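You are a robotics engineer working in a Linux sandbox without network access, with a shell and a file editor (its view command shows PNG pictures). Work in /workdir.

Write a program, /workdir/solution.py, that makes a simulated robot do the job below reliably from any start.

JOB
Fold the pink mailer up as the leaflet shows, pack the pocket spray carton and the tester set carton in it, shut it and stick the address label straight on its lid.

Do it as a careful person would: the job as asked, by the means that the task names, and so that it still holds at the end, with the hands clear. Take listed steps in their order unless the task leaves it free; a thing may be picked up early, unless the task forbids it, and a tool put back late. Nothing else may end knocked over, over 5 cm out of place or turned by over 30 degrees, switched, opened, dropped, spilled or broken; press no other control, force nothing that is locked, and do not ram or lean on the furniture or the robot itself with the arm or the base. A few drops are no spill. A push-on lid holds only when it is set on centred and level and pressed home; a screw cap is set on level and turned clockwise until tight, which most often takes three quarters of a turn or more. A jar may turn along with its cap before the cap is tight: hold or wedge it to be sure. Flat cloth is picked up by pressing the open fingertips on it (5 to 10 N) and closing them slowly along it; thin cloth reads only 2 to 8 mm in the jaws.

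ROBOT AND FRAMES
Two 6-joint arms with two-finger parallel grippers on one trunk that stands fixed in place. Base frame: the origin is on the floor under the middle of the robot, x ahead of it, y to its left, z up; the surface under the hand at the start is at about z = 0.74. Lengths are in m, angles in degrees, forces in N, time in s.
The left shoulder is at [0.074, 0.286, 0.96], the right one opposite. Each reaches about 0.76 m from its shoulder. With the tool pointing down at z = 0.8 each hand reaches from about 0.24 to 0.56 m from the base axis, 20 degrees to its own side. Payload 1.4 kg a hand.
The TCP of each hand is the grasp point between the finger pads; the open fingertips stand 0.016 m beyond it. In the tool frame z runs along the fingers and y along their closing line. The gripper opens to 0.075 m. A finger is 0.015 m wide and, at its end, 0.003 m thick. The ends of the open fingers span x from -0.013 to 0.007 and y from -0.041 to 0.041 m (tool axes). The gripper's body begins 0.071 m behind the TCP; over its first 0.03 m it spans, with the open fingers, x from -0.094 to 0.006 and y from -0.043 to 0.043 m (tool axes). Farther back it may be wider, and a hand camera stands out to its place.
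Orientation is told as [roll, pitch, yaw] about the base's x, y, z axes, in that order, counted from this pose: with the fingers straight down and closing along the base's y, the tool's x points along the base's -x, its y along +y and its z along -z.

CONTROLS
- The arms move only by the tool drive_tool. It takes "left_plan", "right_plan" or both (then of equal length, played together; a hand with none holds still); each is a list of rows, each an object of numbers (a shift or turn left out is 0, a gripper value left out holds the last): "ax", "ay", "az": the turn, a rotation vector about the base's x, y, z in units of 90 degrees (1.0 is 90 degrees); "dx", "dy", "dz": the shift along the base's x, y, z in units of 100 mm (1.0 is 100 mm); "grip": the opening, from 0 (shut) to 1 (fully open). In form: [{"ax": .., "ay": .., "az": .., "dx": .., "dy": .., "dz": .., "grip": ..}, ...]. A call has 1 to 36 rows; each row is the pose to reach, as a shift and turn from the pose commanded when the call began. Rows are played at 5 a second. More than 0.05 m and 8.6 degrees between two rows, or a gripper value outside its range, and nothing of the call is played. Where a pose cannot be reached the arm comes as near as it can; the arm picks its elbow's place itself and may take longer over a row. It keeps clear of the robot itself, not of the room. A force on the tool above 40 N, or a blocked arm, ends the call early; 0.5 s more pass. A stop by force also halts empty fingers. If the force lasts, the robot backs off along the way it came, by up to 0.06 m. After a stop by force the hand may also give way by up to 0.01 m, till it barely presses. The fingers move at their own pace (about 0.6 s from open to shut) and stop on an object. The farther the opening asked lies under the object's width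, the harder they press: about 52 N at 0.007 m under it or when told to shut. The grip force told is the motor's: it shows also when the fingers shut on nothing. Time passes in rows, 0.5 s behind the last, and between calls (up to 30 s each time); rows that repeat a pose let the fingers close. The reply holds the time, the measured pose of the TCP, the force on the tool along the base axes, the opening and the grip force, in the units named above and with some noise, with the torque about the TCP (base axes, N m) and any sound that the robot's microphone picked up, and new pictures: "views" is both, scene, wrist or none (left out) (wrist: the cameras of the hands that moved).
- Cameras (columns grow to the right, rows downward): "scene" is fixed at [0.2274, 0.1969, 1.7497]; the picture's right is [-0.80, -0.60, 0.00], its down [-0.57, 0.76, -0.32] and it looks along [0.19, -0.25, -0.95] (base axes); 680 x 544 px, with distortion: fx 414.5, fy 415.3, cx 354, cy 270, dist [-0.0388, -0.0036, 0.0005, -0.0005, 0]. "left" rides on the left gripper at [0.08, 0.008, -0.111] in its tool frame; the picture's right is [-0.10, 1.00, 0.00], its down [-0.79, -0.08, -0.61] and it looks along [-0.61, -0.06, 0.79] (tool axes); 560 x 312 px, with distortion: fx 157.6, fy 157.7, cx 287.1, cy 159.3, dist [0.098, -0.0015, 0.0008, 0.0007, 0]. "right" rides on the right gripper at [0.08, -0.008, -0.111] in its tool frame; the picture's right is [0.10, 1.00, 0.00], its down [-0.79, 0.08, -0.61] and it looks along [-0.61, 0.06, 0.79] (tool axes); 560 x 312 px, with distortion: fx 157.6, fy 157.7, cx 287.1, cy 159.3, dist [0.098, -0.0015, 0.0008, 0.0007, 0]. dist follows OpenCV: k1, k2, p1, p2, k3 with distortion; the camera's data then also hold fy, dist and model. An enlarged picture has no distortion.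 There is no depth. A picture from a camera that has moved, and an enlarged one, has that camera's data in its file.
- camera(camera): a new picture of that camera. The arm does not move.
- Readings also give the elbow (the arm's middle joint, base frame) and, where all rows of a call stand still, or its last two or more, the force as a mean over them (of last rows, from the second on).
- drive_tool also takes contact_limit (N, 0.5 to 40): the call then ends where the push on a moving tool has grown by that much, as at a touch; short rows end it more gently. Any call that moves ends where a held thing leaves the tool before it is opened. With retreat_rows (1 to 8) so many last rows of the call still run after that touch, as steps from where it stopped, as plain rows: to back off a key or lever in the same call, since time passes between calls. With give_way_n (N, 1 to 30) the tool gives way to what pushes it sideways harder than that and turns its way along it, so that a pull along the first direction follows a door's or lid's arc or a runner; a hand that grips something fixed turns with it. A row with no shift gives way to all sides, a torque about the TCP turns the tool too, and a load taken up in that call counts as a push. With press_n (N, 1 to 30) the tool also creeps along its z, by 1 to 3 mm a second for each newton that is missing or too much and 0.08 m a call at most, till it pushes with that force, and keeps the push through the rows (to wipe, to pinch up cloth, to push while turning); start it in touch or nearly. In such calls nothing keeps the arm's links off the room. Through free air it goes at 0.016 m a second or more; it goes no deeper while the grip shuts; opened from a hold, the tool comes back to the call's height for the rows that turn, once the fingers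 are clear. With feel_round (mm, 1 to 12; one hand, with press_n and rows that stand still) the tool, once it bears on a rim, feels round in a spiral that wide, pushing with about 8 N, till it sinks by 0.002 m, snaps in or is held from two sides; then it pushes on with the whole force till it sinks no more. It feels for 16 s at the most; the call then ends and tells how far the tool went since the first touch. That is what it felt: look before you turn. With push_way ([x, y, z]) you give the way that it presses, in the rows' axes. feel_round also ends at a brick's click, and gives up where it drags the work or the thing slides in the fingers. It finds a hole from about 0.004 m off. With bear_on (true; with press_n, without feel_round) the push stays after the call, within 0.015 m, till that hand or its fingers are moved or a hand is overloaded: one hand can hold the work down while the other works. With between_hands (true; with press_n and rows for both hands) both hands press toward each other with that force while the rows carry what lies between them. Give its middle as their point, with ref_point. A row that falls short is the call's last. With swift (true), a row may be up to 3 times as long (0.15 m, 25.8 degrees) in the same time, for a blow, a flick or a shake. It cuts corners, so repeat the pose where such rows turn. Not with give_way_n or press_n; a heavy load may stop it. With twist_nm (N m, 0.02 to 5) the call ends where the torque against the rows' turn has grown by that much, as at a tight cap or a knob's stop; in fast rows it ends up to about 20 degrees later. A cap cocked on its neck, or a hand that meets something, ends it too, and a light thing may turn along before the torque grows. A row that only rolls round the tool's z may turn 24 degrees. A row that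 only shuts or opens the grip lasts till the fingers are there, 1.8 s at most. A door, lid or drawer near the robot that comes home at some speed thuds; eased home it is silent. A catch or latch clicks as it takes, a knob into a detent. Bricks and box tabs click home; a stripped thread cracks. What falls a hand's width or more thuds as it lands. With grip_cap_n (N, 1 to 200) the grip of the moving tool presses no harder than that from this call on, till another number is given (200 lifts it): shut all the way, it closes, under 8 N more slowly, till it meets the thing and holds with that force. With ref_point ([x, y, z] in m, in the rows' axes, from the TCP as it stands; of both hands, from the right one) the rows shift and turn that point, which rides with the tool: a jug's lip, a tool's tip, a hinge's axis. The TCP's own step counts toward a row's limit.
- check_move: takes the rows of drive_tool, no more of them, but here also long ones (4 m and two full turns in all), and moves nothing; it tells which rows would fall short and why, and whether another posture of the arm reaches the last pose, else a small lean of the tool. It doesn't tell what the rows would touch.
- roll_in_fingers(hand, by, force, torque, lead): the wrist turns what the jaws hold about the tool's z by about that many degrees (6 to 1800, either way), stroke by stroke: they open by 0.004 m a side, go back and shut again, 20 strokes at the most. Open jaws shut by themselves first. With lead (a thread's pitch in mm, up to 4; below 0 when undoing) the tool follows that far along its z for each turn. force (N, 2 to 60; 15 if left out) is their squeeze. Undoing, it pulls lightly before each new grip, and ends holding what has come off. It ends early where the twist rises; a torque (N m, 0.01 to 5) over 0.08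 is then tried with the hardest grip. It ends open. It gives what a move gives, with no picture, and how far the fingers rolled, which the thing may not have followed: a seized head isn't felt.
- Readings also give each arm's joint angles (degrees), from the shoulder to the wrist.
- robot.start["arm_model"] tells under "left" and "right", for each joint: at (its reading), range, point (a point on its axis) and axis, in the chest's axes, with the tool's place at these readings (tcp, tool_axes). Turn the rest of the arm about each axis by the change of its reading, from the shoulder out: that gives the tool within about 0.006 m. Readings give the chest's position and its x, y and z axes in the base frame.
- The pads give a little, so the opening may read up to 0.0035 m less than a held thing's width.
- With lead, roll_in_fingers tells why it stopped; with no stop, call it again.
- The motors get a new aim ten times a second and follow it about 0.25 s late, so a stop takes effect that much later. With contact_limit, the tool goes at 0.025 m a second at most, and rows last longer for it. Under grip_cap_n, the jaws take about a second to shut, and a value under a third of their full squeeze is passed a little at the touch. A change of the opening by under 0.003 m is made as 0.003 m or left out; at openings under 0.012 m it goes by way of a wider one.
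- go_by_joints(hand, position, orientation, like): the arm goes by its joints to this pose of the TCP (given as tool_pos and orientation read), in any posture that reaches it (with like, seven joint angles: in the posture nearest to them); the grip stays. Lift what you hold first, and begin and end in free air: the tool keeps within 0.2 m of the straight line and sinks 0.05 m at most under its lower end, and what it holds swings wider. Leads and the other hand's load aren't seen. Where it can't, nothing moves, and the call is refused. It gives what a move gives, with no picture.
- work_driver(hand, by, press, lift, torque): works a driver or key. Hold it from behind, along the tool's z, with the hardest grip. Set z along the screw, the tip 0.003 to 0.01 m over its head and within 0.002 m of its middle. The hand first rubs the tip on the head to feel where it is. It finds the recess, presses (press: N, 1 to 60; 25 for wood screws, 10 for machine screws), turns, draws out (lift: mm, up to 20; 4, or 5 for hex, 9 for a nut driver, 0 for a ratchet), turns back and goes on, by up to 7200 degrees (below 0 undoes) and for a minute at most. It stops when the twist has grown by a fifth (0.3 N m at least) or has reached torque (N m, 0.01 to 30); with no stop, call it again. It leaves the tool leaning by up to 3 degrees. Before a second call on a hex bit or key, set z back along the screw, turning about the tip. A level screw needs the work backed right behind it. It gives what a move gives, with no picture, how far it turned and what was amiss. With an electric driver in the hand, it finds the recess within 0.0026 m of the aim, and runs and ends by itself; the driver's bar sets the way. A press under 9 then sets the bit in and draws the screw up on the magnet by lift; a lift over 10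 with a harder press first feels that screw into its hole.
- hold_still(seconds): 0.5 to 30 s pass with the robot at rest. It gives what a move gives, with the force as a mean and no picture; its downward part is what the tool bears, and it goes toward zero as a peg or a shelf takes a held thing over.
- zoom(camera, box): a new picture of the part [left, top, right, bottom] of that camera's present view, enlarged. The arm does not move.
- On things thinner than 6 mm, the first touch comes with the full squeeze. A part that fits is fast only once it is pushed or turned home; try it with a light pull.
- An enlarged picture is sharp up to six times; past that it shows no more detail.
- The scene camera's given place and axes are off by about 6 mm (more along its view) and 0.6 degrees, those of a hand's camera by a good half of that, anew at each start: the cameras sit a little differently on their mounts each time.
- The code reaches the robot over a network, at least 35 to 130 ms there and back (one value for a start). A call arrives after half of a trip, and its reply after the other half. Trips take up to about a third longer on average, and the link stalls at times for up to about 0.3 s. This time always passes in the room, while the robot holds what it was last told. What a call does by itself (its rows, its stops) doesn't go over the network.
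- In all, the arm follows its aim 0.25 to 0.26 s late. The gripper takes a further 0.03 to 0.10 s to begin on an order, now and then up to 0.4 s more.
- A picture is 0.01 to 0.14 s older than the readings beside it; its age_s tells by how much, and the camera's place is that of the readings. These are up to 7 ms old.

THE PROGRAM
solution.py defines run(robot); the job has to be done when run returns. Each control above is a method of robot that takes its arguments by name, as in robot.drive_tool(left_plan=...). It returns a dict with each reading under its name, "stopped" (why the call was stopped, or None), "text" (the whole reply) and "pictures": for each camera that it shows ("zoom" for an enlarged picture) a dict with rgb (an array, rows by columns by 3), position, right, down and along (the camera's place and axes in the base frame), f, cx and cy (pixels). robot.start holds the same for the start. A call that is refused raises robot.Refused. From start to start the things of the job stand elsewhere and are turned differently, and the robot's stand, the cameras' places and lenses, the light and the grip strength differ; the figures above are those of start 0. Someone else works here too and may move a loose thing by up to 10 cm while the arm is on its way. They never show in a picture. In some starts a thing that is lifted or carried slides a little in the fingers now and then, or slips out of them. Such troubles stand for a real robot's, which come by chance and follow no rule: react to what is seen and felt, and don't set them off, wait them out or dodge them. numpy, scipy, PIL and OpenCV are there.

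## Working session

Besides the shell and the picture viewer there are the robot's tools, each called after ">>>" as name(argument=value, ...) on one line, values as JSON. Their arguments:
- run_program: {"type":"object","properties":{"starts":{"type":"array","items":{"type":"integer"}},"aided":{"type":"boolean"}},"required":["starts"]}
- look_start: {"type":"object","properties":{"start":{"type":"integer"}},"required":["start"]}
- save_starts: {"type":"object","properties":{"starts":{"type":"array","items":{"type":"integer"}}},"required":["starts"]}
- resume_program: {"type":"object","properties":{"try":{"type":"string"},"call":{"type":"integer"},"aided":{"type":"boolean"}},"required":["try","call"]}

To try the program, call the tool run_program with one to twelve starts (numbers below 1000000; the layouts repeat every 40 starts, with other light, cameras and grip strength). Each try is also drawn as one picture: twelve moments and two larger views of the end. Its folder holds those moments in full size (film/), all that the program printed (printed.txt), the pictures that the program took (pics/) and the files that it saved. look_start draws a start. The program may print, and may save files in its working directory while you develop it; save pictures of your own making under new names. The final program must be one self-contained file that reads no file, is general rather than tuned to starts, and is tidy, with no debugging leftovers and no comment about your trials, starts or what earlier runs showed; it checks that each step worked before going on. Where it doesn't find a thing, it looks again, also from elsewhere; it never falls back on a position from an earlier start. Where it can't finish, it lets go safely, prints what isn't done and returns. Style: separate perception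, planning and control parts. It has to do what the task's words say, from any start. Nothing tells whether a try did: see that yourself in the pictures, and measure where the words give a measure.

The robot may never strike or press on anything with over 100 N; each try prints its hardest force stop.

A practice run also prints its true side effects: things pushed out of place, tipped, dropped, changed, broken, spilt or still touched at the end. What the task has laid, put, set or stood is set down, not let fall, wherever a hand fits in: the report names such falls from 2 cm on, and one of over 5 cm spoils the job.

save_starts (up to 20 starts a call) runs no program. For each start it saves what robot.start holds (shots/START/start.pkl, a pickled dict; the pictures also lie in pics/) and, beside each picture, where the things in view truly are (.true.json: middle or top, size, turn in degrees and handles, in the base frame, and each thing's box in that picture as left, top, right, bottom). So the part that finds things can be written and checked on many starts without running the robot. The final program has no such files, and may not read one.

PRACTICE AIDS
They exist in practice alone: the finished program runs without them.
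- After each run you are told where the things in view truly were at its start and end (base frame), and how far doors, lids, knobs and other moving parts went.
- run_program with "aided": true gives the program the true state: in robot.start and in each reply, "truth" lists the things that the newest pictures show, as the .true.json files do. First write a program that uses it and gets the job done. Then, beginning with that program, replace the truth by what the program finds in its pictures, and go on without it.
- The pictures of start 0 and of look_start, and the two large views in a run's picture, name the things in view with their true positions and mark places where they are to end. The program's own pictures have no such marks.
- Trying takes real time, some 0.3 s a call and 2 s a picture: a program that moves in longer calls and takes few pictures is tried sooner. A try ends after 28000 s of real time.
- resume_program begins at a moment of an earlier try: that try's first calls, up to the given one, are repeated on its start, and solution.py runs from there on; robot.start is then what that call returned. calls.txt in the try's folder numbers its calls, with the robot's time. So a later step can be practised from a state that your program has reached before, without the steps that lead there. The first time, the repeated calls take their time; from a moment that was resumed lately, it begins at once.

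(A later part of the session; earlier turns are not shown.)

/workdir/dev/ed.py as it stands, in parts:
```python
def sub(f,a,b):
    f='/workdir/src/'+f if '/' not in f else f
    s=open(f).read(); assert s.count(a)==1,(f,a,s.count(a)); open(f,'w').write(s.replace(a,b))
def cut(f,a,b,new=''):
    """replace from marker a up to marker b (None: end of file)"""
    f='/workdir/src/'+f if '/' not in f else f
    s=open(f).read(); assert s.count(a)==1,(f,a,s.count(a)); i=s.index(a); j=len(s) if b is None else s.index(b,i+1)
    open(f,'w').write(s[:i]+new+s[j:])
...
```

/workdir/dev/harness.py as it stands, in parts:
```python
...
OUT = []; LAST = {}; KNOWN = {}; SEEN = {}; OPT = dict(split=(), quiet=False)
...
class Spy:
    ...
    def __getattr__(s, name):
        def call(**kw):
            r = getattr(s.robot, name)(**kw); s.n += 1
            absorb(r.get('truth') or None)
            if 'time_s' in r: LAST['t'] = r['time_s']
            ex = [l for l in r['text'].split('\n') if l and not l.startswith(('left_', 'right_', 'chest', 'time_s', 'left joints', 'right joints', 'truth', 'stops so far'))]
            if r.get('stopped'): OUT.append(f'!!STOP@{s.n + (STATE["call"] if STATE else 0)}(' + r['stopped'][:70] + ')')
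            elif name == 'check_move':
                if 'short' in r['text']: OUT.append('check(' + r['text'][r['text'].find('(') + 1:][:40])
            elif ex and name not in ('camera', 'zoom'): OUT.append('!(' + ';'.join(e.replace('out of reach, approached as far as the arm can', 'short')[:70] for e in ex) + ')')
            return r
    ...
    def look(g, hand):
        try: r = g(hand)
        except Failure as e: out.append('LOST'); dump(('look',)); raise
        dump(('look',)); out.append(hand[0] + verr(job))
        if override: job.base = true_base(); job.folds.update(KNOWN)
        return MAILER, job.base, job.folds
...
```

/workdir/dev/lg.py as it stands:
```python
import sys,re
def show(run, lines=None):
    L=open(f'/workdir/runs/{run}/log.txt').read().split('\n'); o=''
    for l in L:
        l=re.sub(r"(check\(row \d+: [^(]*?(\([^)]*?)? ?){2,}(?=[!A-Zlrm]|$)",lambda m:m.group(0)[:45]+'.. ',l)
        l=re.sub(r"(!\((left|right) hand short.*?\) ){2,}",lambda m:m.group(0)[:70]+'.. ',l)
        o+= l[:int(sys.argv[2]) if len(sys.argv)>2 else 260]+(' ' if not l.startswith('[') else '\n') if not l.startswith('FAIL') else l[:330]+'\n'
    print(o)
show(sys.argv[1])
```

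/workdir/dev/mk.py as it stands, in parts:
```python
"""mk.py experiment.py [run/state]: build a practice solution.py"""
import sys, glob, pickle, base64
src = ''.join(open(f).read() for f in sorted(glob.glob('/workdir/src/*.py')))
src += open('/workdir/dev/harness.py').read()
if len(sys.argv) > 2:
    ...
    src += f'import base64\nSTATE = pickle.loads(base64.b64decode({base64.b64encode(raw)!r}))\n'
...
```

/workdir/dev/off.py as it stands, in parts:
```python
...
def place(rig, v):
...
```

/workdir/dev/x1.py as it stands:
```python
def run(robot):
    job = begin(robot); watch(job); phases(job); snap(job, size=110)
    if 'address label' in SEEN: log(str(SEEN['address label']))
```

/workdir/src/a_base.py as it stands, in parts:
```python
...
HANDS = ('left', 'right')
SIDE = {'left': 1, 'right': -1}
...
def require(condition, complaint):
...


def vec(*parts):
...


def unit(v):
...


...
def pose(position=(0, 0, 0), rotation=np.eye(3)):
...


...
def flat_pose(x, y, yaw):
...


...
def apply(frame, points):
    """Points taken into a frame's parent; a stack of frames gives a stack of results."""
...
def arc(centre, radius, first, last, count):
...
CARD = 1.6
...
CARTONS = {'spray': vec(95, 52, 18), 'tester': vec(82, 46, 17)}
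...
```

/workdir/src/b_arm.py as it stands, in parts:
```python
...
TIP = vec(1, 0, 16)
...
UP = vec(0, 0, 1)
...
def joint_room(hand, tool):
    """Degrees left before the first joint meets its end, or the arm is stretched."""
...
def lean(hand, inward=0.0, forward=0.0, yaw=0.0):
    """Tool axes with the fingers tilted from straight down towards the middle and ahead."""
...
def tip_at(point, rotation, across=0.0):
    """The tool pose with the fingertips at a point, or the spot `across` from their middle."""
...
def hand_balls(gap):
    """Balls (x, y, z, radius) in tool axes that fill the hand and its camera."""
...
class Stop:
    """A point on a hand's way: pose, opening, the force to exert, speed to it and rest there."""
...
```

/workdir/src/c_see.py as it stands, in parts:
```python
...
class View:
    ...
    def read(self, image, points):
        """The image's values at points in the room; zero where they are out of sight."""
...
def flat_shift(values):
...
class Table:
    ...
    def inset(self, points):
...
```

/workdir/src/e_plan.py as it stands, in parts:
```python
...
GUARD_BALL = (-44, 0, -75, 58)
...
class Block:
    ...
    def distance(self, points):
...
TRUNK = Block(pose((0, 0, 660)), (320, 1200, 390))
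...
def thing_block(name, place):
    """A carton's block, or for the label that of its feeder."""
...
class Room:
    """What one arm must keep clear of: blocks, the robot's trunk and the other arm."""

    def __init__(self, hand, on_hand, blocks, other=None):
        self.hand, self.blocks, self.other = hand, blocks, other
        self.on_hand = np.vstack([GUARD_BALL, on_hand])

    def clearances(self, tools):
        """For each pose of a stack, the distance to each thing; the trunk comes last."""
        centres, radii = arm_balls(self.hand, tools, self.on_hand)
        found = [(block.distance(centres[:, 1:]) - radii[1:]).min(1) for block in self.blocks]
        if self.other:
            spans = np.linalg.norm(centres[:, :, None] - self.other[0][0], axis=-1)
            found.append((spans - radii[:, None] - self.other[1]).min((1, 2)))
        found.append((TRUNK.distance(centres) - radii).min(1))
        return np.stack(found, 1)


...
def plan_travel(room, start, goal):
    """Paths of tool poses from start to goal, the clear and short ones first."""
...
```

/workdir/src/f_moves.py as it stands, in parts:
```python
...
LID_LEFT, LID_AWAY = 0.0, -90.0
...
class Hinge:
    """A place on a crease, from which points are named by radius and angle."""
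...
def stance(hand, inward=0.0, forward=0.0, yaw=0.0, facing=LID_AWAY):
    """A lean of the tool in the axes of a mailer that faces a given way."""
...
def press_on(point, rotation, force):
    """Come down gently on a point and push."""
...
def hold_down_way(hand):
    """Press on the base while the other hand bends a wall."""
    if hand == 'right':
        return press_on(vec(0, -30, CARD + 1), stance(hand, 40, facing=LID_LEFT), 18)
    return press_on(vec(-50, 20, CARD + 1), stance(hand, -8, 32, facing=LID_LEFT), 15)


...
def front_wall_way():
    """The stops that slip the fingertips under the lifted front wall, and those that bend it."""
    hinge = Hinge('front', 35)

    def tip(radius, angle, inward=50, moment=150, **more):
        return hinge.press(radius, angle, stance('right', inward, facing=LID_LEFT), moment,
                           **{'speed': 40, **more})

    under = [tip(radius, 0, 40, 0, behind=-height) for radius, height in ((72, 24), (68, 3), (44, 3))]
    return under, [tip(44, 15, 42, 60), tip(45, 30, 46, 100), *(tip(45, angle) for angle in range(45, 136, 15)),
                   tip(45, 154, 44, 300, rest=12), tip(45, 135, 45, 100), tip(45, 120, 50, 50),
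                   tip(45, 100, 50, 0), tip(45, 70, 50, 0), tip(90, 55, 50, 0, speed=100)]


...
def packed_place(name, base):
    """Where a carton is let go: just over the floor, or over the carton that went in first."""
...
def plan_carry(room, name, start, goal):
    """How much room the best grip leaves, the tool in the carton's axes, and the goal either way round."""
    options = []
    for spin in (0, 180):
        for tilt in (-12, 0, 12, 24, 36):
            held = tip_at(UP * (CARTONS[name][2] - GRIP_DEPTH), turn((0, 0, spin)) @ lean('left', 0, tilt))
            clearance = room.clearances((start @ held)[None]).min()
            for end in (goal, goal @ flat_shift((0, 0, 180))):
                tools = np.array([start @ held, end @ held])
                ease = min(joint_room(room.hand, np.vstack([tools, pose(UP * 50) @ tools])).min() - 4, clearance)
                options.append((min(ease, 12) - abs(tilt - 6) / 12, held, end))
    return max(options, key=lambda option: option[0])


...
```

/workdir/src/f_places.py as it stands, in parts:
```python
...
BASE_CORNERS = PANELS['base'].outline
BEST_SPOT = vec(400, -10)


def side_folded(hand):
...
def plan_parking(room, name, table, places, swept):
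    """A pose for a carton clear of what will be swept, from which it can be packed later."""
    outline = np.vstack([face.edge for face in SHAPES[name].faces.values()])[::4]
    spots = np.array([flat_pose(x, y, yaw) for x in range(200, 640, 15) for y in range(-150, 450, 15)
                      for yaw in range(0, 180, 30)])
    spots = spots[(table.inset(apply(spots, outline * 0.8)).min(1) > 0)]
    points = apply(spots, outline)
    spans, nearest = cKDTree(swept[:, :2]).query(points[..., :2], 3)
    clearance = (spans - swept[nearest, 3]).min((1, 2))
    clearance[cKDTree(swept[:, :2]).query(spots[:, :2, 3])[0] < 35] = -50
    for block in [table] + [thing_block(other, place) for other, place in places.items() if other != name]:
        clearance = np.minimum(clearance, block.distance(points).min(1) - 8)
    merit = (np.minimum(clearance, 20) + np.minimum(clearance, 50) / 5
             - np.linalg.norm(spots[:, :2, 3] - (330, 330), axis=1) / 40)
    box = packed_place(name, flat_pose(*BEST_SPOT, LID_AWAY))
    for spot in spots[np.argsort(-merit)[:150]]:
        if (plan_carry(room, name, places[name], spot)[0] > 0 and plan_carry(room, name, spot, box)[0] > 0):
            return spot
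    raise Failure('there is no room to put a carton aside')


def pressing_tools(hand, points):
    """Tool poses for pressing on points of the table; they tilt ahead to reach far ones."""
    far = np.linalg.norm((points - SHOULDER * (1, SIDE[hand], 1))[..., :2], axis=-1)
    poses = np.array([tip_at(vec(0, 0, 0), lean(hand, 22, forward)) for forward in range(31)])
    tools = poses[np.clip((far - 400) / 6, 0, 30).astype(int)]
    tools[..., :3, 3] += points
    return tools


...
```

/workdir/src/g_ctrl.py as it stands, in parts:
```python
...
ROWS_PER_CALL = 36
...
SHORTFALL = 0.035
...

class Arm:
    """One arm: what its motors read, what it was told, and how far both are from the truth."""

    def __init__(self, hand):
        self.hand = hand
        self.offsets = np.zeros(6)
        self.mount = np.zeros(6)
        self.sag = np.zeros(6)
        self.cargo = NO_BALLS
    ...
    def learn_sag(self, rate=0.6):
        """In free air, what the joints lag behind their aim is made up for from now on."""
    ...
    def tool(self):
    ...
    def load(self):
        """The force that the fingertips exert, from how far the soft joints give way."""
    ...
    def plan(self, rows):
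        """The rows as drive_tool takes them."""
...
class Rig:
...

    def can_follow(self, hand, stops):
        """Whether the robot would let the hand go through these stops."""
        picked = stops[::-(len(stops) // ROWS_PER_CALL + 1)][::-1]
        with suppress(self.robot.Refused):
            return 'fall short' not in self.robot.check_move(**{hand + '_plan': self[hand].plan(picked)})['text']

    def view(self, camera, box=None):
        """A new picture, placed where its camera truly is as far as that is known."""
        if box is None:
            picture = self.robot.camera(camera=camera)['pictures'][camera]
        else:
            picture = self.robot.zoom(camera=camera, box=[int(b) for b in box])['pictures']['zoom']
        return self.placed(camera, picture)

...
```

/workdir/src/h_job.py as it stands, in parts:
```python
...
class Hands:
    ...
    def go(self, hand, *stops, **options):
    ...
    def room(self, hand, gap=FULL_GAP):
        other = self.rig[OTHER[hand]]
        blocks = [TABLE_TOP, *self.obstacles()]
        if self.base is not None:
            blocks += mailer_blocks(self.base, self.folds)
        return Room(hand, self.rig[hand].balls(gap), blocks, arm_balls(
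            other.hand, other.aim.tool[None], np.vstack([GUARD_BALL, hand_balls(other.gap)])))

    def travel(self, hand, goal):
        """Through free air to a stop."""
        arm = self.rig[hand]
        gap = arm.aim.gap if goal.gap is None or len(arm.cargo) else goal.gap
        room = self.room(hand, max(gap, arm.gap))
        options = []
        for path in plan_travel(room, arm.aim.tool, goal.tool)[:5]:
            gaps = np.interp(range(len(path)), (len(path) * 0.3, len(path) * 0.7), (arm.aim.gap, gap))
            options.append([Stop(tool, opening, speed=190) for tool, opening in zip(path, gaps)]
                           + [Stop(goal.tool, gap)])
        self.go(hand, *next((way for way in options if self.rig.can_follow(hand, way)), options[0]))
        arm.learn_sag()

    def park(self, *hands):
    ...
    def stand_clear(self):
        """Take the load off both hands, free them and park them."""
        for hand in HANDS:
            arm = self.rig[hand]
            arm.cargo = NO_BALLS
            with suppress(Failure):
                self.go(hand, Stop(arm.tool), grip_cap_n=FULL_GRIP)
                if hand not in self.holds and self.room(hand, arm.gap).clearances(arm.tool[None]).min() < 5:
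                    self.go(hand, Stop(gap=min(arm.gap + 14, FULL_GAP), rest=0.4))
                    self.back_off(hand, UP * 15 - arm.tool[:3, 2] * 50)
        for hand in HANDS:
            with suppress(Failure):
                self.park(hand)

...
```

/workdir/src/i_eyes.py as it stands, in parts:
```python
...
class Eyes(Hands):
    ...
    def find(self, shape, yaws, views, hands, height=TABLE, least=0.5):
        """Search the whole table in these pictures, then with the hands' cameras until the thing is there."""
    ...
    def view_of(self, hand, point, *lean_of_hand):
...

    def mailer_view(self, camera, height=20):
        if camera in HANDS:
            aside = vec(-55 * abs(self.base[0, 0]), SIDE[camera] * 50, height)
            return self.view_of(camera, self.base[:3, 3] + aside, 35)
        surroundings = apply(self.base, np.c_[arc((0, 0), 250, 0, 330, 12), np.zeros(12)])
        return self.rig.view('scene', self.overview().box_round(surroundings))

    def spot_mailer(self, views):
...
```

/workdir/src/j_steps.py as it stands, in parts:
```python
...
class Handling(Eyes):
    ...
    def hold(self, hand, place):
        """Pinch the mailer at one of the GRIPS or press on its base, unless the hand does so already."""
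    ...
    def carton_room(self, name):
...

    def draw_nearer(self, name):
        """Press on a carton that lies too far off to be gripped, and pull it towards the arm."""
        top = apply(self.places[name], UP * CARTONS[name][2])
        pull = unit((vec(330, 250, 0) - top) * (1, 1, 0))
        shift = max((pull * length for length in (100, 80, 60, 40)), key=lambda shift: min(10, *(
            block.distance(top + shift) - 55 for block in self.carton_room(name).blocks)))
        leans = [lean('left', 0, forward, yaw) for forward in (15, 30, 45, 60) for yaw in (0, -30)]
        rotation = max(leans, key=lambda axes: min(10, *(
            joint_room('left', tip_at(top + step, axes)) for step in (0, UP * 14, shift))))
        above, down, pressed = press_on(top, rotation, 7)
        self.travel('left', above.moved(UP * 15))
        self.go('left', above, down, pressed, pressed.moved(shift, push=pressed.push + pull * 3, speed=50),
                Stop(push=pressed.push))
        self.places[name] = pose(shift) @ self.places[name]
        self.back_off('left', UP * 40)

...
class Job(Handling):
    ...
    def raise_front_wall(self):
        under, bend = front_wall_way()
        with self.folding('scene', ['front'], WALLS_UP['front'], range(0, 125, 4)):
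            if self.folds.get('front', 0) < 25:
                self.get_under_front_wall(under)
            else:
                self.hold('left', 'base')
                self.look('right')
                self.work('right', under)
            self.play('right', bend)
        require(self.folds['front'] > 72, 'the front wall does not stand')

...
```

```bash
cd /workdir; cat > /tmp/p.py <<'E'
exec(open('/workdir/dev/ed.py').read())
sub('f_moves.py',"press_on(vec(-50, 20, CARD + 1), stance(hand, -8, 32, facing=LID_LEFT), 15)","press_on(vec(-15, 20, CARD + 1), stance(hand, -8, 42, facing=LID_LEFT), 15)")
sub('f_moves.py',"hinge = Hinge('front', 35)","hinge = Hinge('front', 22)")
sub('j_steps.py',"""                self.hold('left', 'base')
                self.look('right')
""","""                self.hold('left', 'base')
""")
sub('i_eyes.py',"""    def mailer_view(self, camera, height=20):
        if camera in HANDS:
            aside = vec(-55 * abs(self.base[0, 0]), SIDE[camera] * 50, height)
            return self.view_of(camera, self.base[:3, 3] + aside, 35)
""","""    def mailer_view(self, camera, height=20):
        middle, crosswise = self.base[:3, 3] + UP * height, abs(self.base[0, 0])
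        if camera == 'left' and crosswise > 0.7 and 'right' not in self.holds:
            return self.view_of(camera, middle + (-110, -40, 0), 5)
        if camera in HANDS:
            return self.view_of(camera, middle + (-55 * crosswise, SIDE[camera] * 50, 0), 35)
""")
cut('g_ctrl.py',"    def can_follow(","    def view(",'''    def would_miss(self, hand, stops):
        """By how many metres the robot would keep the hand from these stops."""
        picked = stops[::-(len(stops) // ROWS_PER_CALL + 1)][::-1]
        try:
            text = self.robot.check_move(**{hand + '_plan': self[hand].plan(picked)})['text']
        except self.robot.Refused:
            return 0.001
        return max(0.001, missed_by(text)) if 'fall short' in text else 0

''')
sub('g_ctrl.py',"""                short = max(map(float, re.findall(r'short by ([\\d.]+) m', text)), default=0)
""","""                short = missed_by(text)
""")
sub('g_ctrl.py',"class Arm:",'''def missed_by(text):
    return max(map(float, re.findall(r'short by ([\\d.]+) m', text)), default=0)


class Arm:''')
cut('h_job.py',"        options = []\n        for path in plan_travel","        arm.learn_sag()",'''        best = np.inf, None
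        for path in plan_travel(room, arm.aim.tool, goal.tool)[:6]:
            gaps = np.interp(range(len(path)), (len(path) * 0.3, len(path) * 0.7), (arm.aim.gap, gap))
            way = [Stop(tool, opening, speed=190) for tool, opening in zip(path, gaps)] + [Stop(goal.tool, gap)]
            best = min(best, (self.rig.would_miss(hand, way), way), key=lambda option: option[0])
            if best[0] == 0:
                break
        require(best[0] < SHORTFALL, f'the {hand} hand cannot get where it is needed')
        self.go(hand, *best[1])
''')
sub('h_job.py',"""            other.hand, other.aim.tool[None], np.vstack([GUARD_BALL, hand_balls(other.gap)])))
""","""            other.hand, other.aim.tool[None], np.vstack([GUARD_BALL, hand_balls(other.gap)])),
            self.table if len(self.rig[hand].cargo) else None)
""")
sub('h_job.py',"""        for hand in HANDS:
            with suppress(Failure):
                self.park(hand)
""","""        for hand in HANDS * 2:
            with suppress(Failure):
                self.park(hand)
""")
sub('e_plan.py','''    """What one arm must keep clear of: blocks, the robot's trunk and the other arm."""

    def __init__(self, hand, on_hand, blocks, other=None):
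        self.hand, self.blocks, self.other = hand, blocks, other
''','''    """What one arm must keep clear of: blocks, the other arm, the trunk and, if given, a table's edges."""

    def __init__(self, hand, on_hand, blocks, other=None, table=None):
        self.hand, self.blocks, self.other, self.table = hand, blocks, other, table
''')
sub('e_plan.py',"""        found.append((TRUNK.distance""","""        if self.table:
            found.append(self.table.inset(apply(tools, TIP)) / 2)
        found.append((TRUNK.distance""")
sub('f_moves.py',"""            clearance = room.clearances((start @ held)[None]).min()
            for end in (goal, goal @ flat_shift((0, 0, 180))):
                tools = np.array([start @ held, end @ held])
                ease = min(joint_room(room.hand, np.vstack([tools, pose(UP * 50) @ tools])).min() - 4, clearance)
""","""            for end in (goal, goal @ flat_shift((0, 0, 180))):
                tools = np.array([start @ held, end @ held])
                clearances = room.clearances(tools)
                ease = min(joint_room(room.hand, np.vstack([tools, pose(UP * 50) @ tools])).min() - 4,
                           clearances[0].min(), clearances[:, -1].min() - 15)
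""")
sub('f_places.py',"""    spots = spots[(table.inset(apply(spots, outline * 0.8)).min(1) > 0)]
""","""    spots = spots[table.inset(apply(spots, outline)).min(1) > 0]
""")
sub('f_places.py',"""             - np.linalg.norm(spots[:, :2, 3] - (330, 330), axis=1) / 40)
""","""             + np.minimum(table.inset(points).min(1), 30) / 3
             - np.linalg.norm(spots[:, :2, 3] - HANDY_SPOT, axis=1) / 40)
""")
sub('f_places.py',"BEST_SPOT = vec(400, -10)\n","BEST_SPOT = vec(400, -10)\nHANDY_SPOT = vec(380, 280)\n")
cut('j_steps.py',"    def draw_nearer(","        above, down, pressed = press_on(top",'''    def draw_nearer(self, name):
        """Press on a carton that cannot be gripped where it lies, and slide it to a better place."""
        top = apply(self.places[name], UP * CARTONS[name][2])
        shift, rotation = plan_nudge(self.carton_room(name), self.table, top)
        pull = unit(shift)
''')
sub('f_places.py',"def pressing_tools(",'''def plan_nudge(room, table, top):
    """A shift that takes a carton into the open near the arm, and the tool's axes for pressing on its top."""
    def merit(shift):
        path = top + np.linspace(0.3, 1, 4)[:, None] * shift
        clearance = min(table.inset(path).min(), *(block.distance(path).min() for block in room.blocks))
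        return min(clearance, 65) * 3 - np.linalg.norm((top + shift)[:2] - HANDY_SPOT)

    def ease(axes):
        tools = np.array([tip_at(top + step, axes) for step in (0, UP * 14, shift)])
        return min(12, joint_room('left', tools).min(), room.clearances(tools).min() - 5)

    shift = max((vec(*way, 0) for length in (40, 70, 100) for way in arc((0, 0), length, 0, 340, 18)), key=merit)
    return shift, max((lean('left', 0, forward, yaw) for forward in (15, 0, 30, -15, 45, 60)
                       for yaw in (0, -30, 30, -60)), key=ease)


def pressing_tools(''')
sub('/workdir/dev/harness.py',"if 'short' in r['text']: OUT.append('check(' + r['text'][r['text'].find('(') + 1:][:40])",
"if 'short' in r['text']: OUT.append('check(' + r['text'][r['text'].find('(') + 1:][:40] + f' {missed_by(r[\"text\"])})'); open('checks.txt', 'a').write(r['text'] + '\\n')")
E
python /tmp/p.py; cat dev/dry.py; cat > /tmp/c.py <<'E'
exec(open('/workdir/dev/off.py').read())
for k in range(20):
    t=json.load(open(glob.glob(f'shots/{k}/pics/*scene.true.json')[0])); t=t['things'] if isinstance(t,dict) else t
    pl={n:flat_pose(x['centre'][0]*1000,x['centre'][1]*1000,x['yaw']) for x in t for n in CARTONS if n in x['name']}
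    print(k,[round(plan_carry(Room('left',hand_balls(72),[thing_block(o,p) for o,p in pl.items() if o!=n]),n,pl[n],packed_place(n,flat_pose(400,0,-90)))[0]) for n in pl],end='; ')
E
python /tmp/c.py
```

```text
exec(open('/workdir/dev/state.py').read())
import time, sys
from multiprocessing import Pool
class Dry(Job):
    def __init__(s,base,t,pl): s.base,s.table,s.places,s.folds=base,t,dict(pl),{}; s.o=''; s.dr=[]
    def stand_clear(s): pass
    def check_cartons(s): pass
    def insist(s,f,*a): return f(*a)
    def put_aside(s,name,swept):
        p=plan_parking(s.carton_room(name),name,s.table,s.places,swept); s.places[name]=p
        s.o+=f' {name[:2]}>{P(p)}c{(thing_block(name,p).distance(swept[:,:3])-swept[:,3]).min():.0f}'
    def to(s,stage,mover,col):
        path=s.route(stage,mover)
        if path is not None:
            c=mover.costs(path,s.table,s.places); s.o+=' ~'+','.join(f'{k[:2]}{v[2:].max():.0f}' for k,v in c.items() if v[2:].max()>8)
            if not mover.tools:
                p=path; n=0
                while len(p)>2: k=len(plan_drag(p,s.table,s.obstacles())['left']); p=p[k-1:]; n+=1
                s.o+=f'x{n}'
            s.base=path[-1]
        s.o+=P(s.base)+','.join(f'{k[:2]}{v[0]:.0f}' for k,v in stage.costs(s.base[None],s.table,s.places).items() if v[0]>4)
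        s.dr.append((apply(s.base,stage.card[stage.card[:,2]<20,:3]),col))
def one(s):
    d=Dry(*offline(s)); t0=time.time()
    try:
        d.to(wall_stage(),Stage(LID_LEFT, {}, {}, np.array([(0, 41, 0)]) + BASE_CORNERS / 2),(255,0,0)); d.folds=dict(WALLS_UP)
        d.to(side_stage('right'),Stage(-90,d.folds,{'left':pinch_way('left','front',d.folds)[-1:]}),(0,0,255)); d.folds.update(side_folded('right'))
        d.to(side_stage('left'),Stage(-90,d.folds,{'right':pinch_way('right','front',d.folds)[-1:]}),(0,160,0)); d.folds=dict(TRAY)
        d.o+=' E'+','.join(f'{plan_carry(d.carton_room(n),n,d.places[n],packed_place(n,d.base))[0]:.0f}' for n in CARTONS)
        h,g=plan_finish(d.table,d.places['label']); st=lid_stage(h,g); b=st.best_place(d.table,{'label':d.places['label']})
        d.o+=f' {h[0]}L{g.slope},{g.askew},{g.flip}{P(b)}'+','.join(f'{k[:2]}{v[0]:.0f}' for k,v in st.costs(b[None],d.table,{'label':d.places['label']}).items() if v[0]>3)
    except Failure as e: d.o+=' FAIL '+str(e)
    return f'{s:2d}{d.o} {time.time()-t0:.0f}s',chart(d.table,d.places,d.dr)
with Pool(2) as p: R=p.map(one,[int(a) for a in sys.argv[1:]] or [s for s in range(20) if s!=13],1)
print('\n'.join(r[0] for r in R)); montage([r[1] for r in R if r[1] is not None],1320)
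0 [12, 12]; 1 [12, 6]; 2 [12, 12]; 3 [12, 10]; 4 [9, 12]; 5 [12, 12]; 6 [12, 12]; 7 [12, 12]; 8 [12, 12]; 9 [12, 1]; 10 [12, 12]; 11 [9, 12]; 12 [12, 10]; 13 [12, -12]; 14 [9, 12]; 15 [12, 12]; 16 [12, 12]; 17 [12, 12]; 18 [12, 10]; 19 [12, 8]; 
```

```bash
cd /workdir; OMP_NUM_THREADS=1 timeout 560 python dev/dry.py
```

```text
 0 te>(530,240,0)c54 ~x1(420,-60,0) ~(405,0,-90)(405,0,-90) E12,12 lL60,0,-1(375,0,-90) 23s
 1 sp>(530,285,0)c28 ~x1(420,-30,-0) ~(405,0,-90)(405,0,-90) E12,10 rL60,-15,1(375,-105,-90)ri8 22s
 2 sp>(320,270,90)c50 te>(635,285,0)c48 ~x2(480,15,8) ~(420,120,-90) ~(405,0,-90) E12,10 lL60,0,-1(375,0,-90) 42s
 3 ~x1(510,-75,0) ~(405,-75,-90)la5(405,-75,-90) E12,10 lL60,0,-1(390,15,-90) 19s
 4 ~ba10x1(450,-135,-8)ba6,la8 ~(420,30,-90)(420,30,-90) E10,12 lL65,-45,1(375,0,-82) 31s
 5 ~x2(450,-15,8)la8 sp>(245,300,90)c47 ~(390,165,-82) ~(375,-15,-98) E3,12 lL60,0,-1(375,0,-90) 35s
 6 sp>(260,270,0)c38 te>(590,255,60)c54 ~x1(420,-15,0) ~(405,60,-90)(405,60,-90) E10,10 lL60,15,-1(375,0,-90) 35s
 7 ~x1(420,-60,0) ~(405,15,-90)(405,15,-90) E12,12 lL60,0,-1(375,0,-90) 17s
 8 te>(545,300,120)c52 ~x1(435,-30,0) ~(420,60,-90)(420,60,-90) E12,12 lL60,30,-1(360,-15,-90) 20s
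 9 sp>(590,300,120)c48 ~x1(435,45,8) ~(420,105,-90)(420,105,-90) E10,4 lL60,-45,1(390,15,-82) 21s
10 ~x2(480,-15,8) ~(375,30,-82)la4 ~(405,-15,-90) E12,12 lL60,0,-1(375,0,-90) 15s
11 ~x1(420,-45,0)la12 ~(420,75,-82) ~(405,30,-90) E10,12 lL60,0,-1(375,0,-90) 14s
12 sp>(395,330,0)c32 ~x1(420,-30,0) ~(405,-15,-90)(405,-15,-90) E12,12 lL60,0,-1(390,15,-90) 19s
14 te>(500,315,120)c36 ~ba10x2(390,15,-0)ba10,tr34,le5,la13 ~ba23(405,90,-90)(405,90,-90) E10,12 lL60,0,-1(375,0,-90) 19s
15 ~x1(435,-30,8)te9 ~(420,15,-82) ~(405,-15,-90) E12,12 lL60,0,-1(375,0,-90) 15s
16 sp>(305,315,30)c60 ~x1(420,-15,-0) ~(405,60,-90)(405,60,-90) E12,12 lL60,0,-1(375,0,-90) 28s
17 te>(515,270,0)c53 ~x2(435,-75,8)la5 ~(405,75,-90) ~(405,-45,-90) E12,12 lL60,0,-1(375,0,-90) 26s
18 ~x1(480,-45,0) sp>(275,240,90)c32 ~(405,105,-82) ~(465,60,-90) E12,10 lL70,0,-1(375,0,-90) 18s
19 ~x1(465,-30,8)la8 ~(345,90,-74)la7 ~(405,45,-90) E12,12 lL60,0,-1(375,0,-90) 14s
```

```bash
cd /workdir; python dev/mk.py dev/x1.py
```

```text
(no output)
```

>>> run_program(starts=[0,2,3,4], aided=true)

```text
start 0: the program ran to its end; ended at 973 s after 493 calls; force stops 1, the hardest at 40 N; side effects: order label is still touched; picture: runs/086_start0/film.png
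truly, at the start (base frame, m): pink mailer middle [0.38, -0.168, 0.741], turned 91.0 degrees; pocket spray carton middle [0.27, 0.19, 0.749], turned -132.0 degrees; pink mailer inside top [0.376, -0.168, 0.742], turned 91.0 degrees; tester set carton middle [0.451, 0.222, 0.748], turned 76.0 degrees; address label middle [0.459, -0.388, 0.815], turned -117.0 degrees; pink mailer back wall middle [0.299, -0.169, 0.741], turned to -0.0 degrees (shut 90.0, open 0.0); pink mailer left back ear middle [0.302, -0.275, 0.741], turned to 0.0 degrees (shut 90.0, open 0.0); pink mailer left outer wall middle [0.381, -0.284, 0.741], turned to -0.0 degrees (shut 90.0, open 0.0); pink mailer lid middle [0.22, -0.17, 0.741], turned to -0.0 degrees (shut 90.0, open 0.0); pink mailer left wall top middle [0.382, -0.316, 0.741], turned to -0.0 degrees (shut 90.0, open 0.0); pink mailer right inner wall middle [0.378, 0.012, 0.741], turned to -0.0 degrees (shut 90.0, open 0.0); pink mailer left lid wing middle [0.221, -0.268, 0.741], turned to 0.0 degrees (shut 90.0, open 0.0); pink mailer right back ear middle [0.3, -0.062, 0.741], turned to 0.0 degrees (shut 90.0, open 0.0); pink mailer right wall top middle [0.378, -0.019, 0.741], turned to -0.0 degrees (shut 90.0, open 0.0); pink mailer right lid wing middle [0.218, -0.071, 0.741], turned to 0.0 degrees (shut 90.0, open 0.0); pink mailer front wall middle [0.46, -0.167, 0.741], turned to 0.0 degrees (shut 90.0, open 0.0)
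truly, at the end (base frame, m): pink mailer middle [0.354, -0.022, 0.741], turned -104.0 degrees; address label middle [0.271, -0.449, 0.942], turned 113.0 degrees; label feeder middle [0.497, -0.407, 0.777], turned -117.0 degrees; pink mailer right wall top middle [0.333, -0.104, 0.8], turned to 83.0 degrees (shut 90.0, open 0.0); pink mailer right outer wall middle [0.332, -0.107, 0.771], turned to 89.6 degrees (shut 90.0, open 0.0); pink mailer right inner wall middle [0.334, -0.101, 0.772], turned to 96.2 degrees (shut 90.0, open 0.0); pink mailer right front ear middle [0.304, -0.097, 0.769], turned to 89.4 degrees (shut 90.0, open 0.0); pink mailer right lid wing middle [0.336, -0.094, 0.776], turned to 99.1 degrees (shut 90.0, open 0.0)
truly, parts that move: pink mailer back wall turns from 90 (shut) to 0 (open) degrees: -0 at the start, -0.1 to 138 on the way, 91 at the end; pink mailer left back ear turns from 90 (shut) to 0 (open) degrees: 0 at the start, -4.2 to 146.9 on the way, 89.5 at the end; pink mailer left outer wall turns from 90 (shut) to 0 (open) degrees: -0 at the start, -0 to 90 on the way, 89.6 at the end; pink mailer lid turns from 90 (shut) to 0 (open) degrees: -0 at the start, -2.6 to 91.5 on the way, 91.5 at the end; pink mailer left wall top turns from 90 (shut) to 0 (open) degrees: -0 at the start, -0 to 91 on the way, 82.6 at the end; pink mailer right inner wall turns from 90 (shut) to 0 (open) degrees: -0 at the start, -0 to 108.5 on the way, 96.2 at the end; pink mailer left lid wing turns from 90 (shut) to 0 (open) degrees: 0 at the start, -1.4 to 171.1 on the way, 101.5 at the end; pink mailer right back ear turns from 90 (shut) to 0 (open) degrees: 0 at the start, -4.2 to 149 on the way, 89.5 at the end
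FAIL lay_out_blank: a hand was stopped on its way !!STOP@64(stopped in row 25 (left hand): the force on the tool passed its limit ) 
FAIL press_label: the label is not seen on the lid 
FAIL press_label: the label is not seen on the lid CLEAR@474(the label is not seen on the lid) 
GAVE UP in step 25: the label is not seen on the lid
END t=973 i+96 i-97 t+83 t-83 sp(-2,-5,-180)z11 te(-1,-7,0)z29 la(434,23,-137)z202

start 2: the program ran to its end; ended at 872 s after 414 calls; force stops 0; side effects: none; picture: runs/086_start2/film.png
truly, at the start (base frame, m): pink mailer middle [0.455, -0.029, 0.741], turned -131.0 degrees; pocket spray carton middle [0.349, 0.158, 0.749], turned 20.0 degrees; pink mailer inside top [0.458, -0.031, 0.742], turned -131.0 degrees; tester set carton middle [0.463, 0.245, 0.748], turned -15.0 degrees; address label middle [0.382, -0.293, 0.815], turned -103.0 degrees; pink mailer front wall middle [0.394, 0.024, 0.741], turned to 0.0 degrees (shut 90.0, open 0.0); pink mailer left front ear middle [0.464, 0.104, 0.741], turned to -0.0 degrees (shut 90.0, open 0.0); pink mailer right front ear middle [0.325, -0.058, 0.741], turned to -0.0 degrees (shut 90.0, open 0.0); pink mailer right inner wall middle [0.337, -0.165, 0.741], turned to -0.0 degrees (shut 90.0, open 0.0); pink mailer right wall top middle [0.358, -0.141, 0.741], turned to -0.0 degrees (shut 90.0, open 0.0); pink mailer right outer wall middle [0.378, -0.117, 0.741], turned to -0.0 degrees (shut 90.0, open 0.0); pink mailer left outer wall middle [0.531, 0.06, 0.741], turned to -0.0 degrees (shut 90.0, open 0.0); pink mailer left wall top middle [0.551, 0.084, 0.741], turned to -0.0 degrees (shut 90.0, open 0.0); pink mailer right back ear middle [0.445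, -0.161, 0.741], turned to 0.0 degrees (shut 90.0, open 0.0); pink mailer left inner wall middle [0.572, 0.108, 0.741], turned to -0.0 degrees (shut 90.0, open 0.0); label feeder middle [0.424, -0.303, 0.777], turned -103.0 degrees
truly, at the end (base frame, m): pink mailer middle [0.397, 0.099, 0.741], turned -90.0 degrees; pocket spray carton middle [0.309, 0.259, 0.749], turned 86.0 degrees; pink mailer inside top [0.401, 0.099, 0.742], turned -90.0 degrees; tester set carton middle [0.626, 0.253, 0.748], turned -61.0 degrees; address label middle [0.382, -0.293, 0.815], turned -103.0 degrees; label feeder middle [0.424, -0.303, 0.777], turned -103.0 degrees
truly, parts that move: pink mailer front wall turns from 90 (shut) to 0 (open) degrees: 0 at the start, 0 to 142.1 on the way, 76.4 at the end; pink mailer left front ear turns from 90 (shut) to 0 (open) degrees: -0 at the start, -12.2 to 1.2 on the way, 1 at the end; pink mailer right front ear turns from 90 (shut) to 0 (open) degrees: -0 at the start, -12.2 to 159.8 on the way, 94.9 at the end; pink mailer right inner wall turns from 90 (shut) to 0 (open) degrees: -0 at the start, -0 to 125.7 on the way, 72.1 at the end; pink mailer right wall top turns from 90 (shut) to 0 (open) degrees: -0 at the start, -11.4 to 53.8 on the way, 10.1 at the end; pink mailer right outer wall turns from 90 (shut) to 0 (open) degrees: -0 at the start, -0.4 to 98.4 on the way, 56.4 at the end; pink mailer left outer wall turns from 90 (shut) to 0 (open) degrees: -0 at the start, -0 to 0.9 on the way, 0.8 at the end; pink mailer left wall top turns from 90 (shut) to 0 (open) degrees: -0 at the start, -0 to 1.2 on the way, 1.2 at the end
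FAIL put_aside tester: the tester carton slipped from the fingers te<-1,2,-1> MOVED te<-1,1,-1> !!STOP@69(stopped in row 4 (left hand): the held thing left the tool; the comman) 
FAIL roll_side_wall r: a side wall does not stay up r<-2,-1,0 fe+85/95> !!STOP@299(stopped in row 4 (right hand): the held thing left the tool; the comma) m<-0,2,-1 F84/69 fe+85/76 o+0/0> F=69 fe+=76
FAIL roll_side_wall r: a side wall does not stay up CLEAR@306(a side wall does not stay up) check(row 24: joint 4 at its end (1 is at the  0.029) l<-4,-8,-0 F84/69 fe+85/77> r<-2,3,-1 F84/70 fe+85/77> m<-5,32,-9 B91/76 F84/72 o+50/51 t+50/32 i+50/71> B=76 F=72 fe+=86 i+=71 L=23 o+=51 t+=32
FAIL roll_side_wall r: a side wall does not stay up CLEAR@349(a side wall does not stay up) check(row 24: joint 4 at its end (1 is at the  0.029) l<-2,20,7 B87/78 F84/72 t+50/32 i+50/71> MOVED l<-2,18,7 B86/78 F84/72 t+50/32 i+50/71> r<2,-0,-1 B81/71 F84/72 t+50/32 i+50/71> m<-7,0,-0 fe+85/95 o+50/56 t+50/10 i+50/72> B=70 F=76 fe+=95 L=20 o+=56 t+=10 w-=2
GAVE UP in step 9: a side wall does not stay up
END t=871 B70 be--1 F76 fe+95 fe-1 i+72 i-1 L16 o+56 o-1 t+10 t-1 T0 sp(-160,-88,176)z9 te(-154,229,29)z8 la(392,-15,-13)z75

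start 3: the program ran to its end; ended at 443 s after 243 calls; force stops 0; side effects: none; picture: runs/086_start3/film.png
truly, at the start (base frame, m): pink mailer middle [0.496, -0.137, 0.741], turned -1.0 degrees; pocket spray carton middle [0.385, 0.206, 0.749], turned 97.0 degrees; pink mailer inside top [0.496, -0.133, 0.742], turned -1.0 degrees; tester set carton middle [0.631, 0.233, 0.748], turned -146.0 degrees; address label middle [0.431, -0.392, 0.815], turned -121.0 degrees; pink mailer left inner wall middle [0.316, -0.134, 0.741], turned to -0.0 degrees (shut 90.0, open 0.0); pink mailer left lid wing middle [0.4, 0.025, 0.741], turned to 0.0 degrees (shut 90.0, open 0.0); pink mailer left wall top middle [0.347, -0.135, 0.741], turned to -0.0 degrees (shut 90.0, open 0.0); pink mailer left outer wall middle [0.379, -0.135, 0.741], turned to -0.0 degrees (shut 90.0, open 0.0); pink mailer left back ear middle [0.39, -0.057, 0.741], turned to 0.0 degrees (shut 90.0, open 0.0); pink mailer left front ear middle [0.388, -0.214, 0.741], turned to -0.0 degrees (shut 90.0, open 0.0); pink mailer lid middle [0.498, 0.022, 0.741], turned to -0.0 degrees (shut 90.0, open 0.0); pink mailer tuck flap middle [0.499, 0.098, 0.741], turned to -0.0 degrees (shut 90.0, open 0.0); pink mailer front wall middle [0.494, -0.217, 0.741], turned to 0.0 degrees (shut 90.0, open 0.0); pink mailer back wall middle [0.497, -0.057, 0.741], turned to -0.0 degrees (shut 90.0, open 0.0); label feeder middle [0.468, -0.414, 0.777], turned -121.0 degrees
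truly, at the end (base frame, m): pink mailer middle [0.457, -0.067, 0.741], turned 2.0 degrees; pocket spray carton middle [0.385, 0.206, 0.749], turned 97.0 degrees; pink mailer inside top [0.457, -0.063, 0.742], turned 2.0 degrees; tester set carton middle [0.631, 0.233, 0.748], turned -146.0 degrees; address label middle [0.431, -0.392, 0.815], turned -121.0 degrees; label feeder middle [0.468, -0.414, 0.777], turned -121.0 degrees; pink mailer left front ear middle [0.354, -0.129, 0.769], turned to -14.5 degrees (shut 90.0, open 0.0); pink mailer front wall middle [0.459, -0.119, 0.77], turned to 87.0 degrees (shut 90.0, open 0.0)
truly, parts that move: pink mailer left inner wall turns from 90 (shut) to 0 (open) degrees: -0 at the start, -0 to -0 on the way, -0 at the end; pink mailer left lid wing turns from 90 (shut) to 0 (open) degrees: 0 at the start, -0.1 to 0 on the way, -0 at the end; pink mailer left wall top turns from 90 (shut) to 0 (open) degrees: -0 at the start, -0 to -0 on the way, -0 at the end; pink mailer left outer wall turns from 90 (shut) to 0 (open) degrees: -0 at the start, -0 to 0.6 on the way, 0 at the end; pink mailer left back ear turns from 90 (shut) to 0 (open) degrees: 0 at the start, -7.9 to 0.3 on the way, -0.9 at the end; pink mailer left front ear turns from 90 (shut) to 0 (open) degrees: -0 at the start, -29.6 to 0.6 on the way, -14.5 at the end; pink mailer lid turns from 90 (shut) to 0 (open) degrees: -0 at the start, -5.3 to 10.4 on the way, -0 at the end; pink mailer tuck flap turns from 90 (shut) to 0 (open) degrees: -0 at the start, -0 to 5 on the way, 1.1 at the end
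FAIL raise_front_wall: the front wall does not stand l<1,1,0> r<-1,-1,-0> m<-1,1,0 F72/85> B=76 F=85
FAIL raise_front_wall: the front wall does not stand CLEAR@148(the front wall does not stand) l<3,12,3 F72/85> MOVED l<3,12,4 F72/85> m<0,0,-1 F68/89> F=89 fe+=-14 fe-=-14
FAIL raise_front_wall: the front wall does not stand CLEAR@182(the front wall does not stand) l<30,66,32 F68/89> check(row 18: OTHER 0.006) check(row 17: OTHER 0.012) check(row 19: OTHER 0.008) check(row 18: OTHER 0.01) !(right hand short: row 18 (row 18: OTHER; sh) CLEAR@207(a hand was stopped on its way) !(left hand short: row 1 (row 1: OTHER; short) !(right hand short: row 2 (row 2: joint 4 at its end (1 is at the should) m<0,1,-0 F52/87> B=64 F=87
GAVE UP in step 5: the front wall does not stand
END t=443 B64 be+-1 be--1 fe+-14 fe--14 i+-0 i--0 L-0 o+0 o-0 t+-0 t--0 T1 sp(-62,275,95)z9 te(184,294,-148)z8 la(-37,-324,-123)z75

start 4: the program ran to its end; ended at 406 s after 258 calls; force stops 0; side effects: none; picture: runs/086_start4/film.png
truly, at the start (base frame, m): pink mailer middle [0.289, 0.006, 0.741], turned -83.0 degrees; pocket spray carton middle [0.242, 0.289, 0.749], turned -132.0 degrees; pink mailer inside top [0.293, 0.006, 0.742], turned -83.0 degrees; tester set carton middle [0.52, 0.275, 0.748], turned 1.0 degrees; address label middle [0.23, -0.312, 0.815], turned -67.0 degrees; pink mailer right outer wall middle [0.303, -0.11, 0.741], turned to -0.0 degrees (shut 90.0, open 0.0); pink mailer right wall top middle [0.307, -0.142, 0.741], turned to -0.0 degrees (shut 90.0, open 0.0); pink mailer left inner wall middle [0.266, 0.184, 0.741], turned to 0.0 degrees (shut 90.0, open 0.0); pink mailer right inner wall middle [0.311, -0.173, 0.741], turned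 to -0.0 degrees (shut 90.0, open 0.0); pink mailer right back ear middle [0.38, -0.09, 0.741], turned to 0.0 degrees (shut 90.0, open 0.0); pink mailer left wall top middle [0.27, 0.153, 0.741], turned to -0.0 degrees (shut 90.0, open 0.0); pink mailer right front ear middle [0.224, -0.11, 0.741], turned to -0.0 degrees (shut 90.0, open 0.0); pink mailer left back ear middle [0.354, 0.121, 0.741], turned to 0.0 degrees (shut 90.0, open 0.0); pink mailer left outer wall middle [0.274, 0.121, 0.741], turned to -0.0 degrees (shut 90.0, open 0.0); pink mailer back wall middle [0.369, 0.016, 0.741], turned to -0.0 degrees (shut 90.0, open 0.0); pink mailer left lid wing middle [0.436, 0.124, 0.741], turned to 0.0 degrees (shut 90.0, open 0.0)
truly, at the end (base frame, m): pink mailer middle [0.514, 0.026, 0.741], turned 107.0 degrees; pocket spray carton middle [0.242, 0.289, 0.749], turned -132.0 degrees; pink mailer inside top [0.51, 0.025, 0.742], turned 107.0 degrees; tester set carton middle [0.496, 0.358, 0.748], turned -11.0 degrees; address label middle [0.23, -0.312, 0.815], turned -67.0 degrees; label feeder middle [0.27, -0.295, 0.777], turned -67.0 degrees; pink mailer right inner wall middle [0.463, 0.199, 0.742], turned to 0.9 degrees (shut 90.0, open 0.0); pink mailer left lid wing middle [0.395, -0.112, 0.775], turned to 0.0 degrees (shut 90.0, open 0.0)
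truly, parts that move: pink mailer right outer wall turns from 90 (shut) to 0 (open) degrees: -0 at the start, -0.9 to 1.9 on the way, 0.1 at the end; pink mailer right wall top turns from 90 (shut) to 0 (open) degrees: -0 at the start, -0 to 0.9 on the way, 0.8 at the end; pink mailer left inner wall turns from 90 (shut) to 0 (open) degrees: 0 at the start, 0 to 1.1 on the way, 1.1 at the end; pink mailer right inner wall turns from 90 (shut) to 0 (open) degrees: -0 at the start, -0 to 0.9 on the way, 0.9 at the end; pink mailer right back ear turns from 90 (shut) to 0 (open) degrees: 0 at the start, 0 to 1.2 on the way, 1.1 at the end; pink mailer left wall top turns from 90 (shut) to 0 (open) degrees: -0 at the start, -0 to 1.7 on the way, 1 at the end; pink mailer right front ear turns from 90 (shut) to 0 (open) degrees: -0 at the start, -0 to 1.8 on the way, 1.1 at the end; pink mailer left back ear turns from 90 (shut) to 0 (open) degrees: 0 at the start, 0 to 0.3 on the way, 0.3 at the end
FAIL raise_back_wall: the back wall does not stand r<-4,-1,-0> l<-0,-1,0> !(left hand short: row 26 (row 26: joint 4 at its end (1 is at the shoul) CLEAR@108(the fingers missed the card) m<0,0,0 B0/-0> 
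FAIL raise_front_wall: the front wall does not stand l<-18,71,-157 B127/10> MOVED l<4,3,179 B133/10> MOVED l<5,3,179 B136/10> CLEAR@195(the fingers missed the card) m<0,-1,179 B136/10 F0/0> B=10 L=19 o-=0 T=2
FAIL raise_front_wall: the front wall does not stand CLEAR@204(the front wall does not stand) l<3,3,179 B141/10> CLEAR@217(the fingers missed the card) m<0,-1,179 B141/10 F0/0> 
FAIL raise_front_wall: the front wall does not stand CLEAR@226(the front wall does not stand) l<3,3,179 B145/10> CLEAR@241(the fingers missed the card) m<0,-1,179 B145/10 F0/0> 
GAVE UP in step 5: the front wall does not stand
END t=405 B10 be+1 be-0 F0 fe+1 fe-0 i+1 i-1 L19 o+0 o-0 t+1 t-1 T2 sp(331,183,121)z9 te(323,-80,-118)z8 la(-240,370,-174)z75
```

```bash
cd /workdir; python dev/lg.py 086_start0 170| cut -c1-420; python dev/lg.py 086_start4 | head -3; head -c 600 runs/086_start2/checks.txt
```

```text
calibrate  put_aside tester la<-4,1,1> sp<1,-2,0> te<-1,3,-0> la<-4,1,1> te<2,8,-0> MOVED te<1,8,-1> te<-7,4,0>  FAIL lay_out_blank: a hand was stopped on its way !!STOP@64(stopped in row 25 (left hand): the force on the tool passed its limit ) 
lay_out_blank(414,-57,5) CLEAR@64(a hand was stopped on its way)  calibrate  [s3 132]
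raise_back_wall r<-1,-0,0> l<-1,0,-0> m<-0,1,-0 B78/80> B=80 [s4 159]
raise_front_wall l<1,1,-0> r<-1,-0,0> m<-1,-1,0 F88/84> B=75 F=84 [s5 192]
bring l front(405,0,-90) l<1,-2,-0> B=73 F=88 [s6 202]
fold_ear r front r<-0,-1,1> m<-1,-2,1 fe+90/93> fe+=93 [s7 214]
fold_ear r back l<-3,-2,0> r<-1,-1,0> m<-1,-1,0 be+85/88> B=88 be+=88 F=84 L=3 [s8 237]
roll_side_wall r r<-1,-1,0> !(heard: click) m<2,-1,-0 o+90/90> F=88 fe+=89 i+=96 o+=90 t+=83 [s9 258]
lock_side_wall r  [s10 260]
bring r front(409,1,-90) r<1,-2,-0>  [s11 272]
fold_ear l front l<-2,-3,0> m<-2,-4,0 fe-85/89> fe-=89 [s12 284]
fold_ear l back l<-1,-4,0> m<-1,-4,0 be-85/87> be-=87 fe-=79 [s13 296]
roll_side_wall l l<-1,-4,0> !(heard: click) m<-6,-3,0 o-90/90> be-=89 fe-=89 i-=96 L=0 o-=90 t-=83 [s14 317]
lock_side_wall l B=89 [s15 319]
pack spray l<-4,-4,-0> sp<-0,-5,-1> sp<1,0,0>  [s16 345]
pack tester l<-6,-2,-0> te<-3,4,-0> te<-1,-1,-0>  [s17 367]
bring r tuck(375,0,-90) r<-0,-2,-0> L=3 T=-2 [s18 378]
fold_wing l l<-3,-3,-0> m<-5,-2,0 w-96/102> B=91 w-=102 [s19 392]
fold_wing r l<-4,-5,-0> MOVED l<-4,-3,0> r<1,-1,-0> m<1,-1,-0 w+95/99> L=0 T=1 w+=99 [s20 424]
fold_tuck l m<-6,-1,0 T38/39> L=2 T=39 [s21 430]
shut_lid l l<-4,-3,0> m<-5,-3,1 L91/92 w-90/102 w+90/99> L=92 T=88 [s22 447]
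take_label r<0,-2,0 w-90/102 w+90/99> la<2,-1,0> MOVED la<2,-1,0>  [s23 464]
lay_label  [s24 468]
FAIL press_label: the label is not seen on the lid 
FAIL press_label: the label is not seen on the lid CLEAR@474(the label is not seen on the lid) 
GAVE UP in step 25: the label is not seen on the lid END t=973 i+96 i-97 t+83 t-83 sp(-2,-5,-180)z11 te(-1,-7,0)z29 la(434,23,-137)z202 {'name': 'address label', 'centre': [0.271, -0.449, 0.942], 'size': [0.06, 0.08, 0.0], 'yaw': 115.0, 'tilt': 90, 'foot_top_z': [0.896, 0.988]}  
calibrate  lay_out_blank(448,-129,-12) la<-2,-9,-0> sp<-1,0,1> te<0,0,0> la<-2,-9,-0>  calibrate  [s3 87]
FAIL raise_back_wall: the back wall does not stand r<-4,-1,-0> l<-0,-1,0> !(left hand short: row 26 (row 26: joint 4 at its end (1 is at the shoul) CLEAR@108(the fingers missed the card) m<0,0,0 B0/-0> 
raise_back_wall CLEAR@119(the back wall does not stand) r<-4,-2,-0> l<0,1,0> !(left hand short: row 26 (row 26: joint 4 at its end (1 is at the shoul) CLEAR@152(a hand was stopped on its way) m<-325,-426,-59 B124/21> B=21 fe+=2 L=38 o-=4 t-=2 T=12 [s4 163]
left hand would fall short: row 24 (row 24: joint 4 at its end (1 is at the shoulder); short by 0.029 m and 308.0 degrees; another posture of the arm reaches the last pose)
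left hand would fall short: row 22 (row 22: joint 4 at its end (1 is at the shoulder); short by 0.029 m and 309.0 degrees; another posture of the arm reaches the last pose)
left hand would fall short: row 25 (row 25: joint 4 at its end (1 is at the shoulder); short by 0.032 m and 340.0 degrees; another posture of the arm reaches the last pose)
left hand would fall short: row 22 (row 22: joint 4 at its end (1 is at the shoul
```

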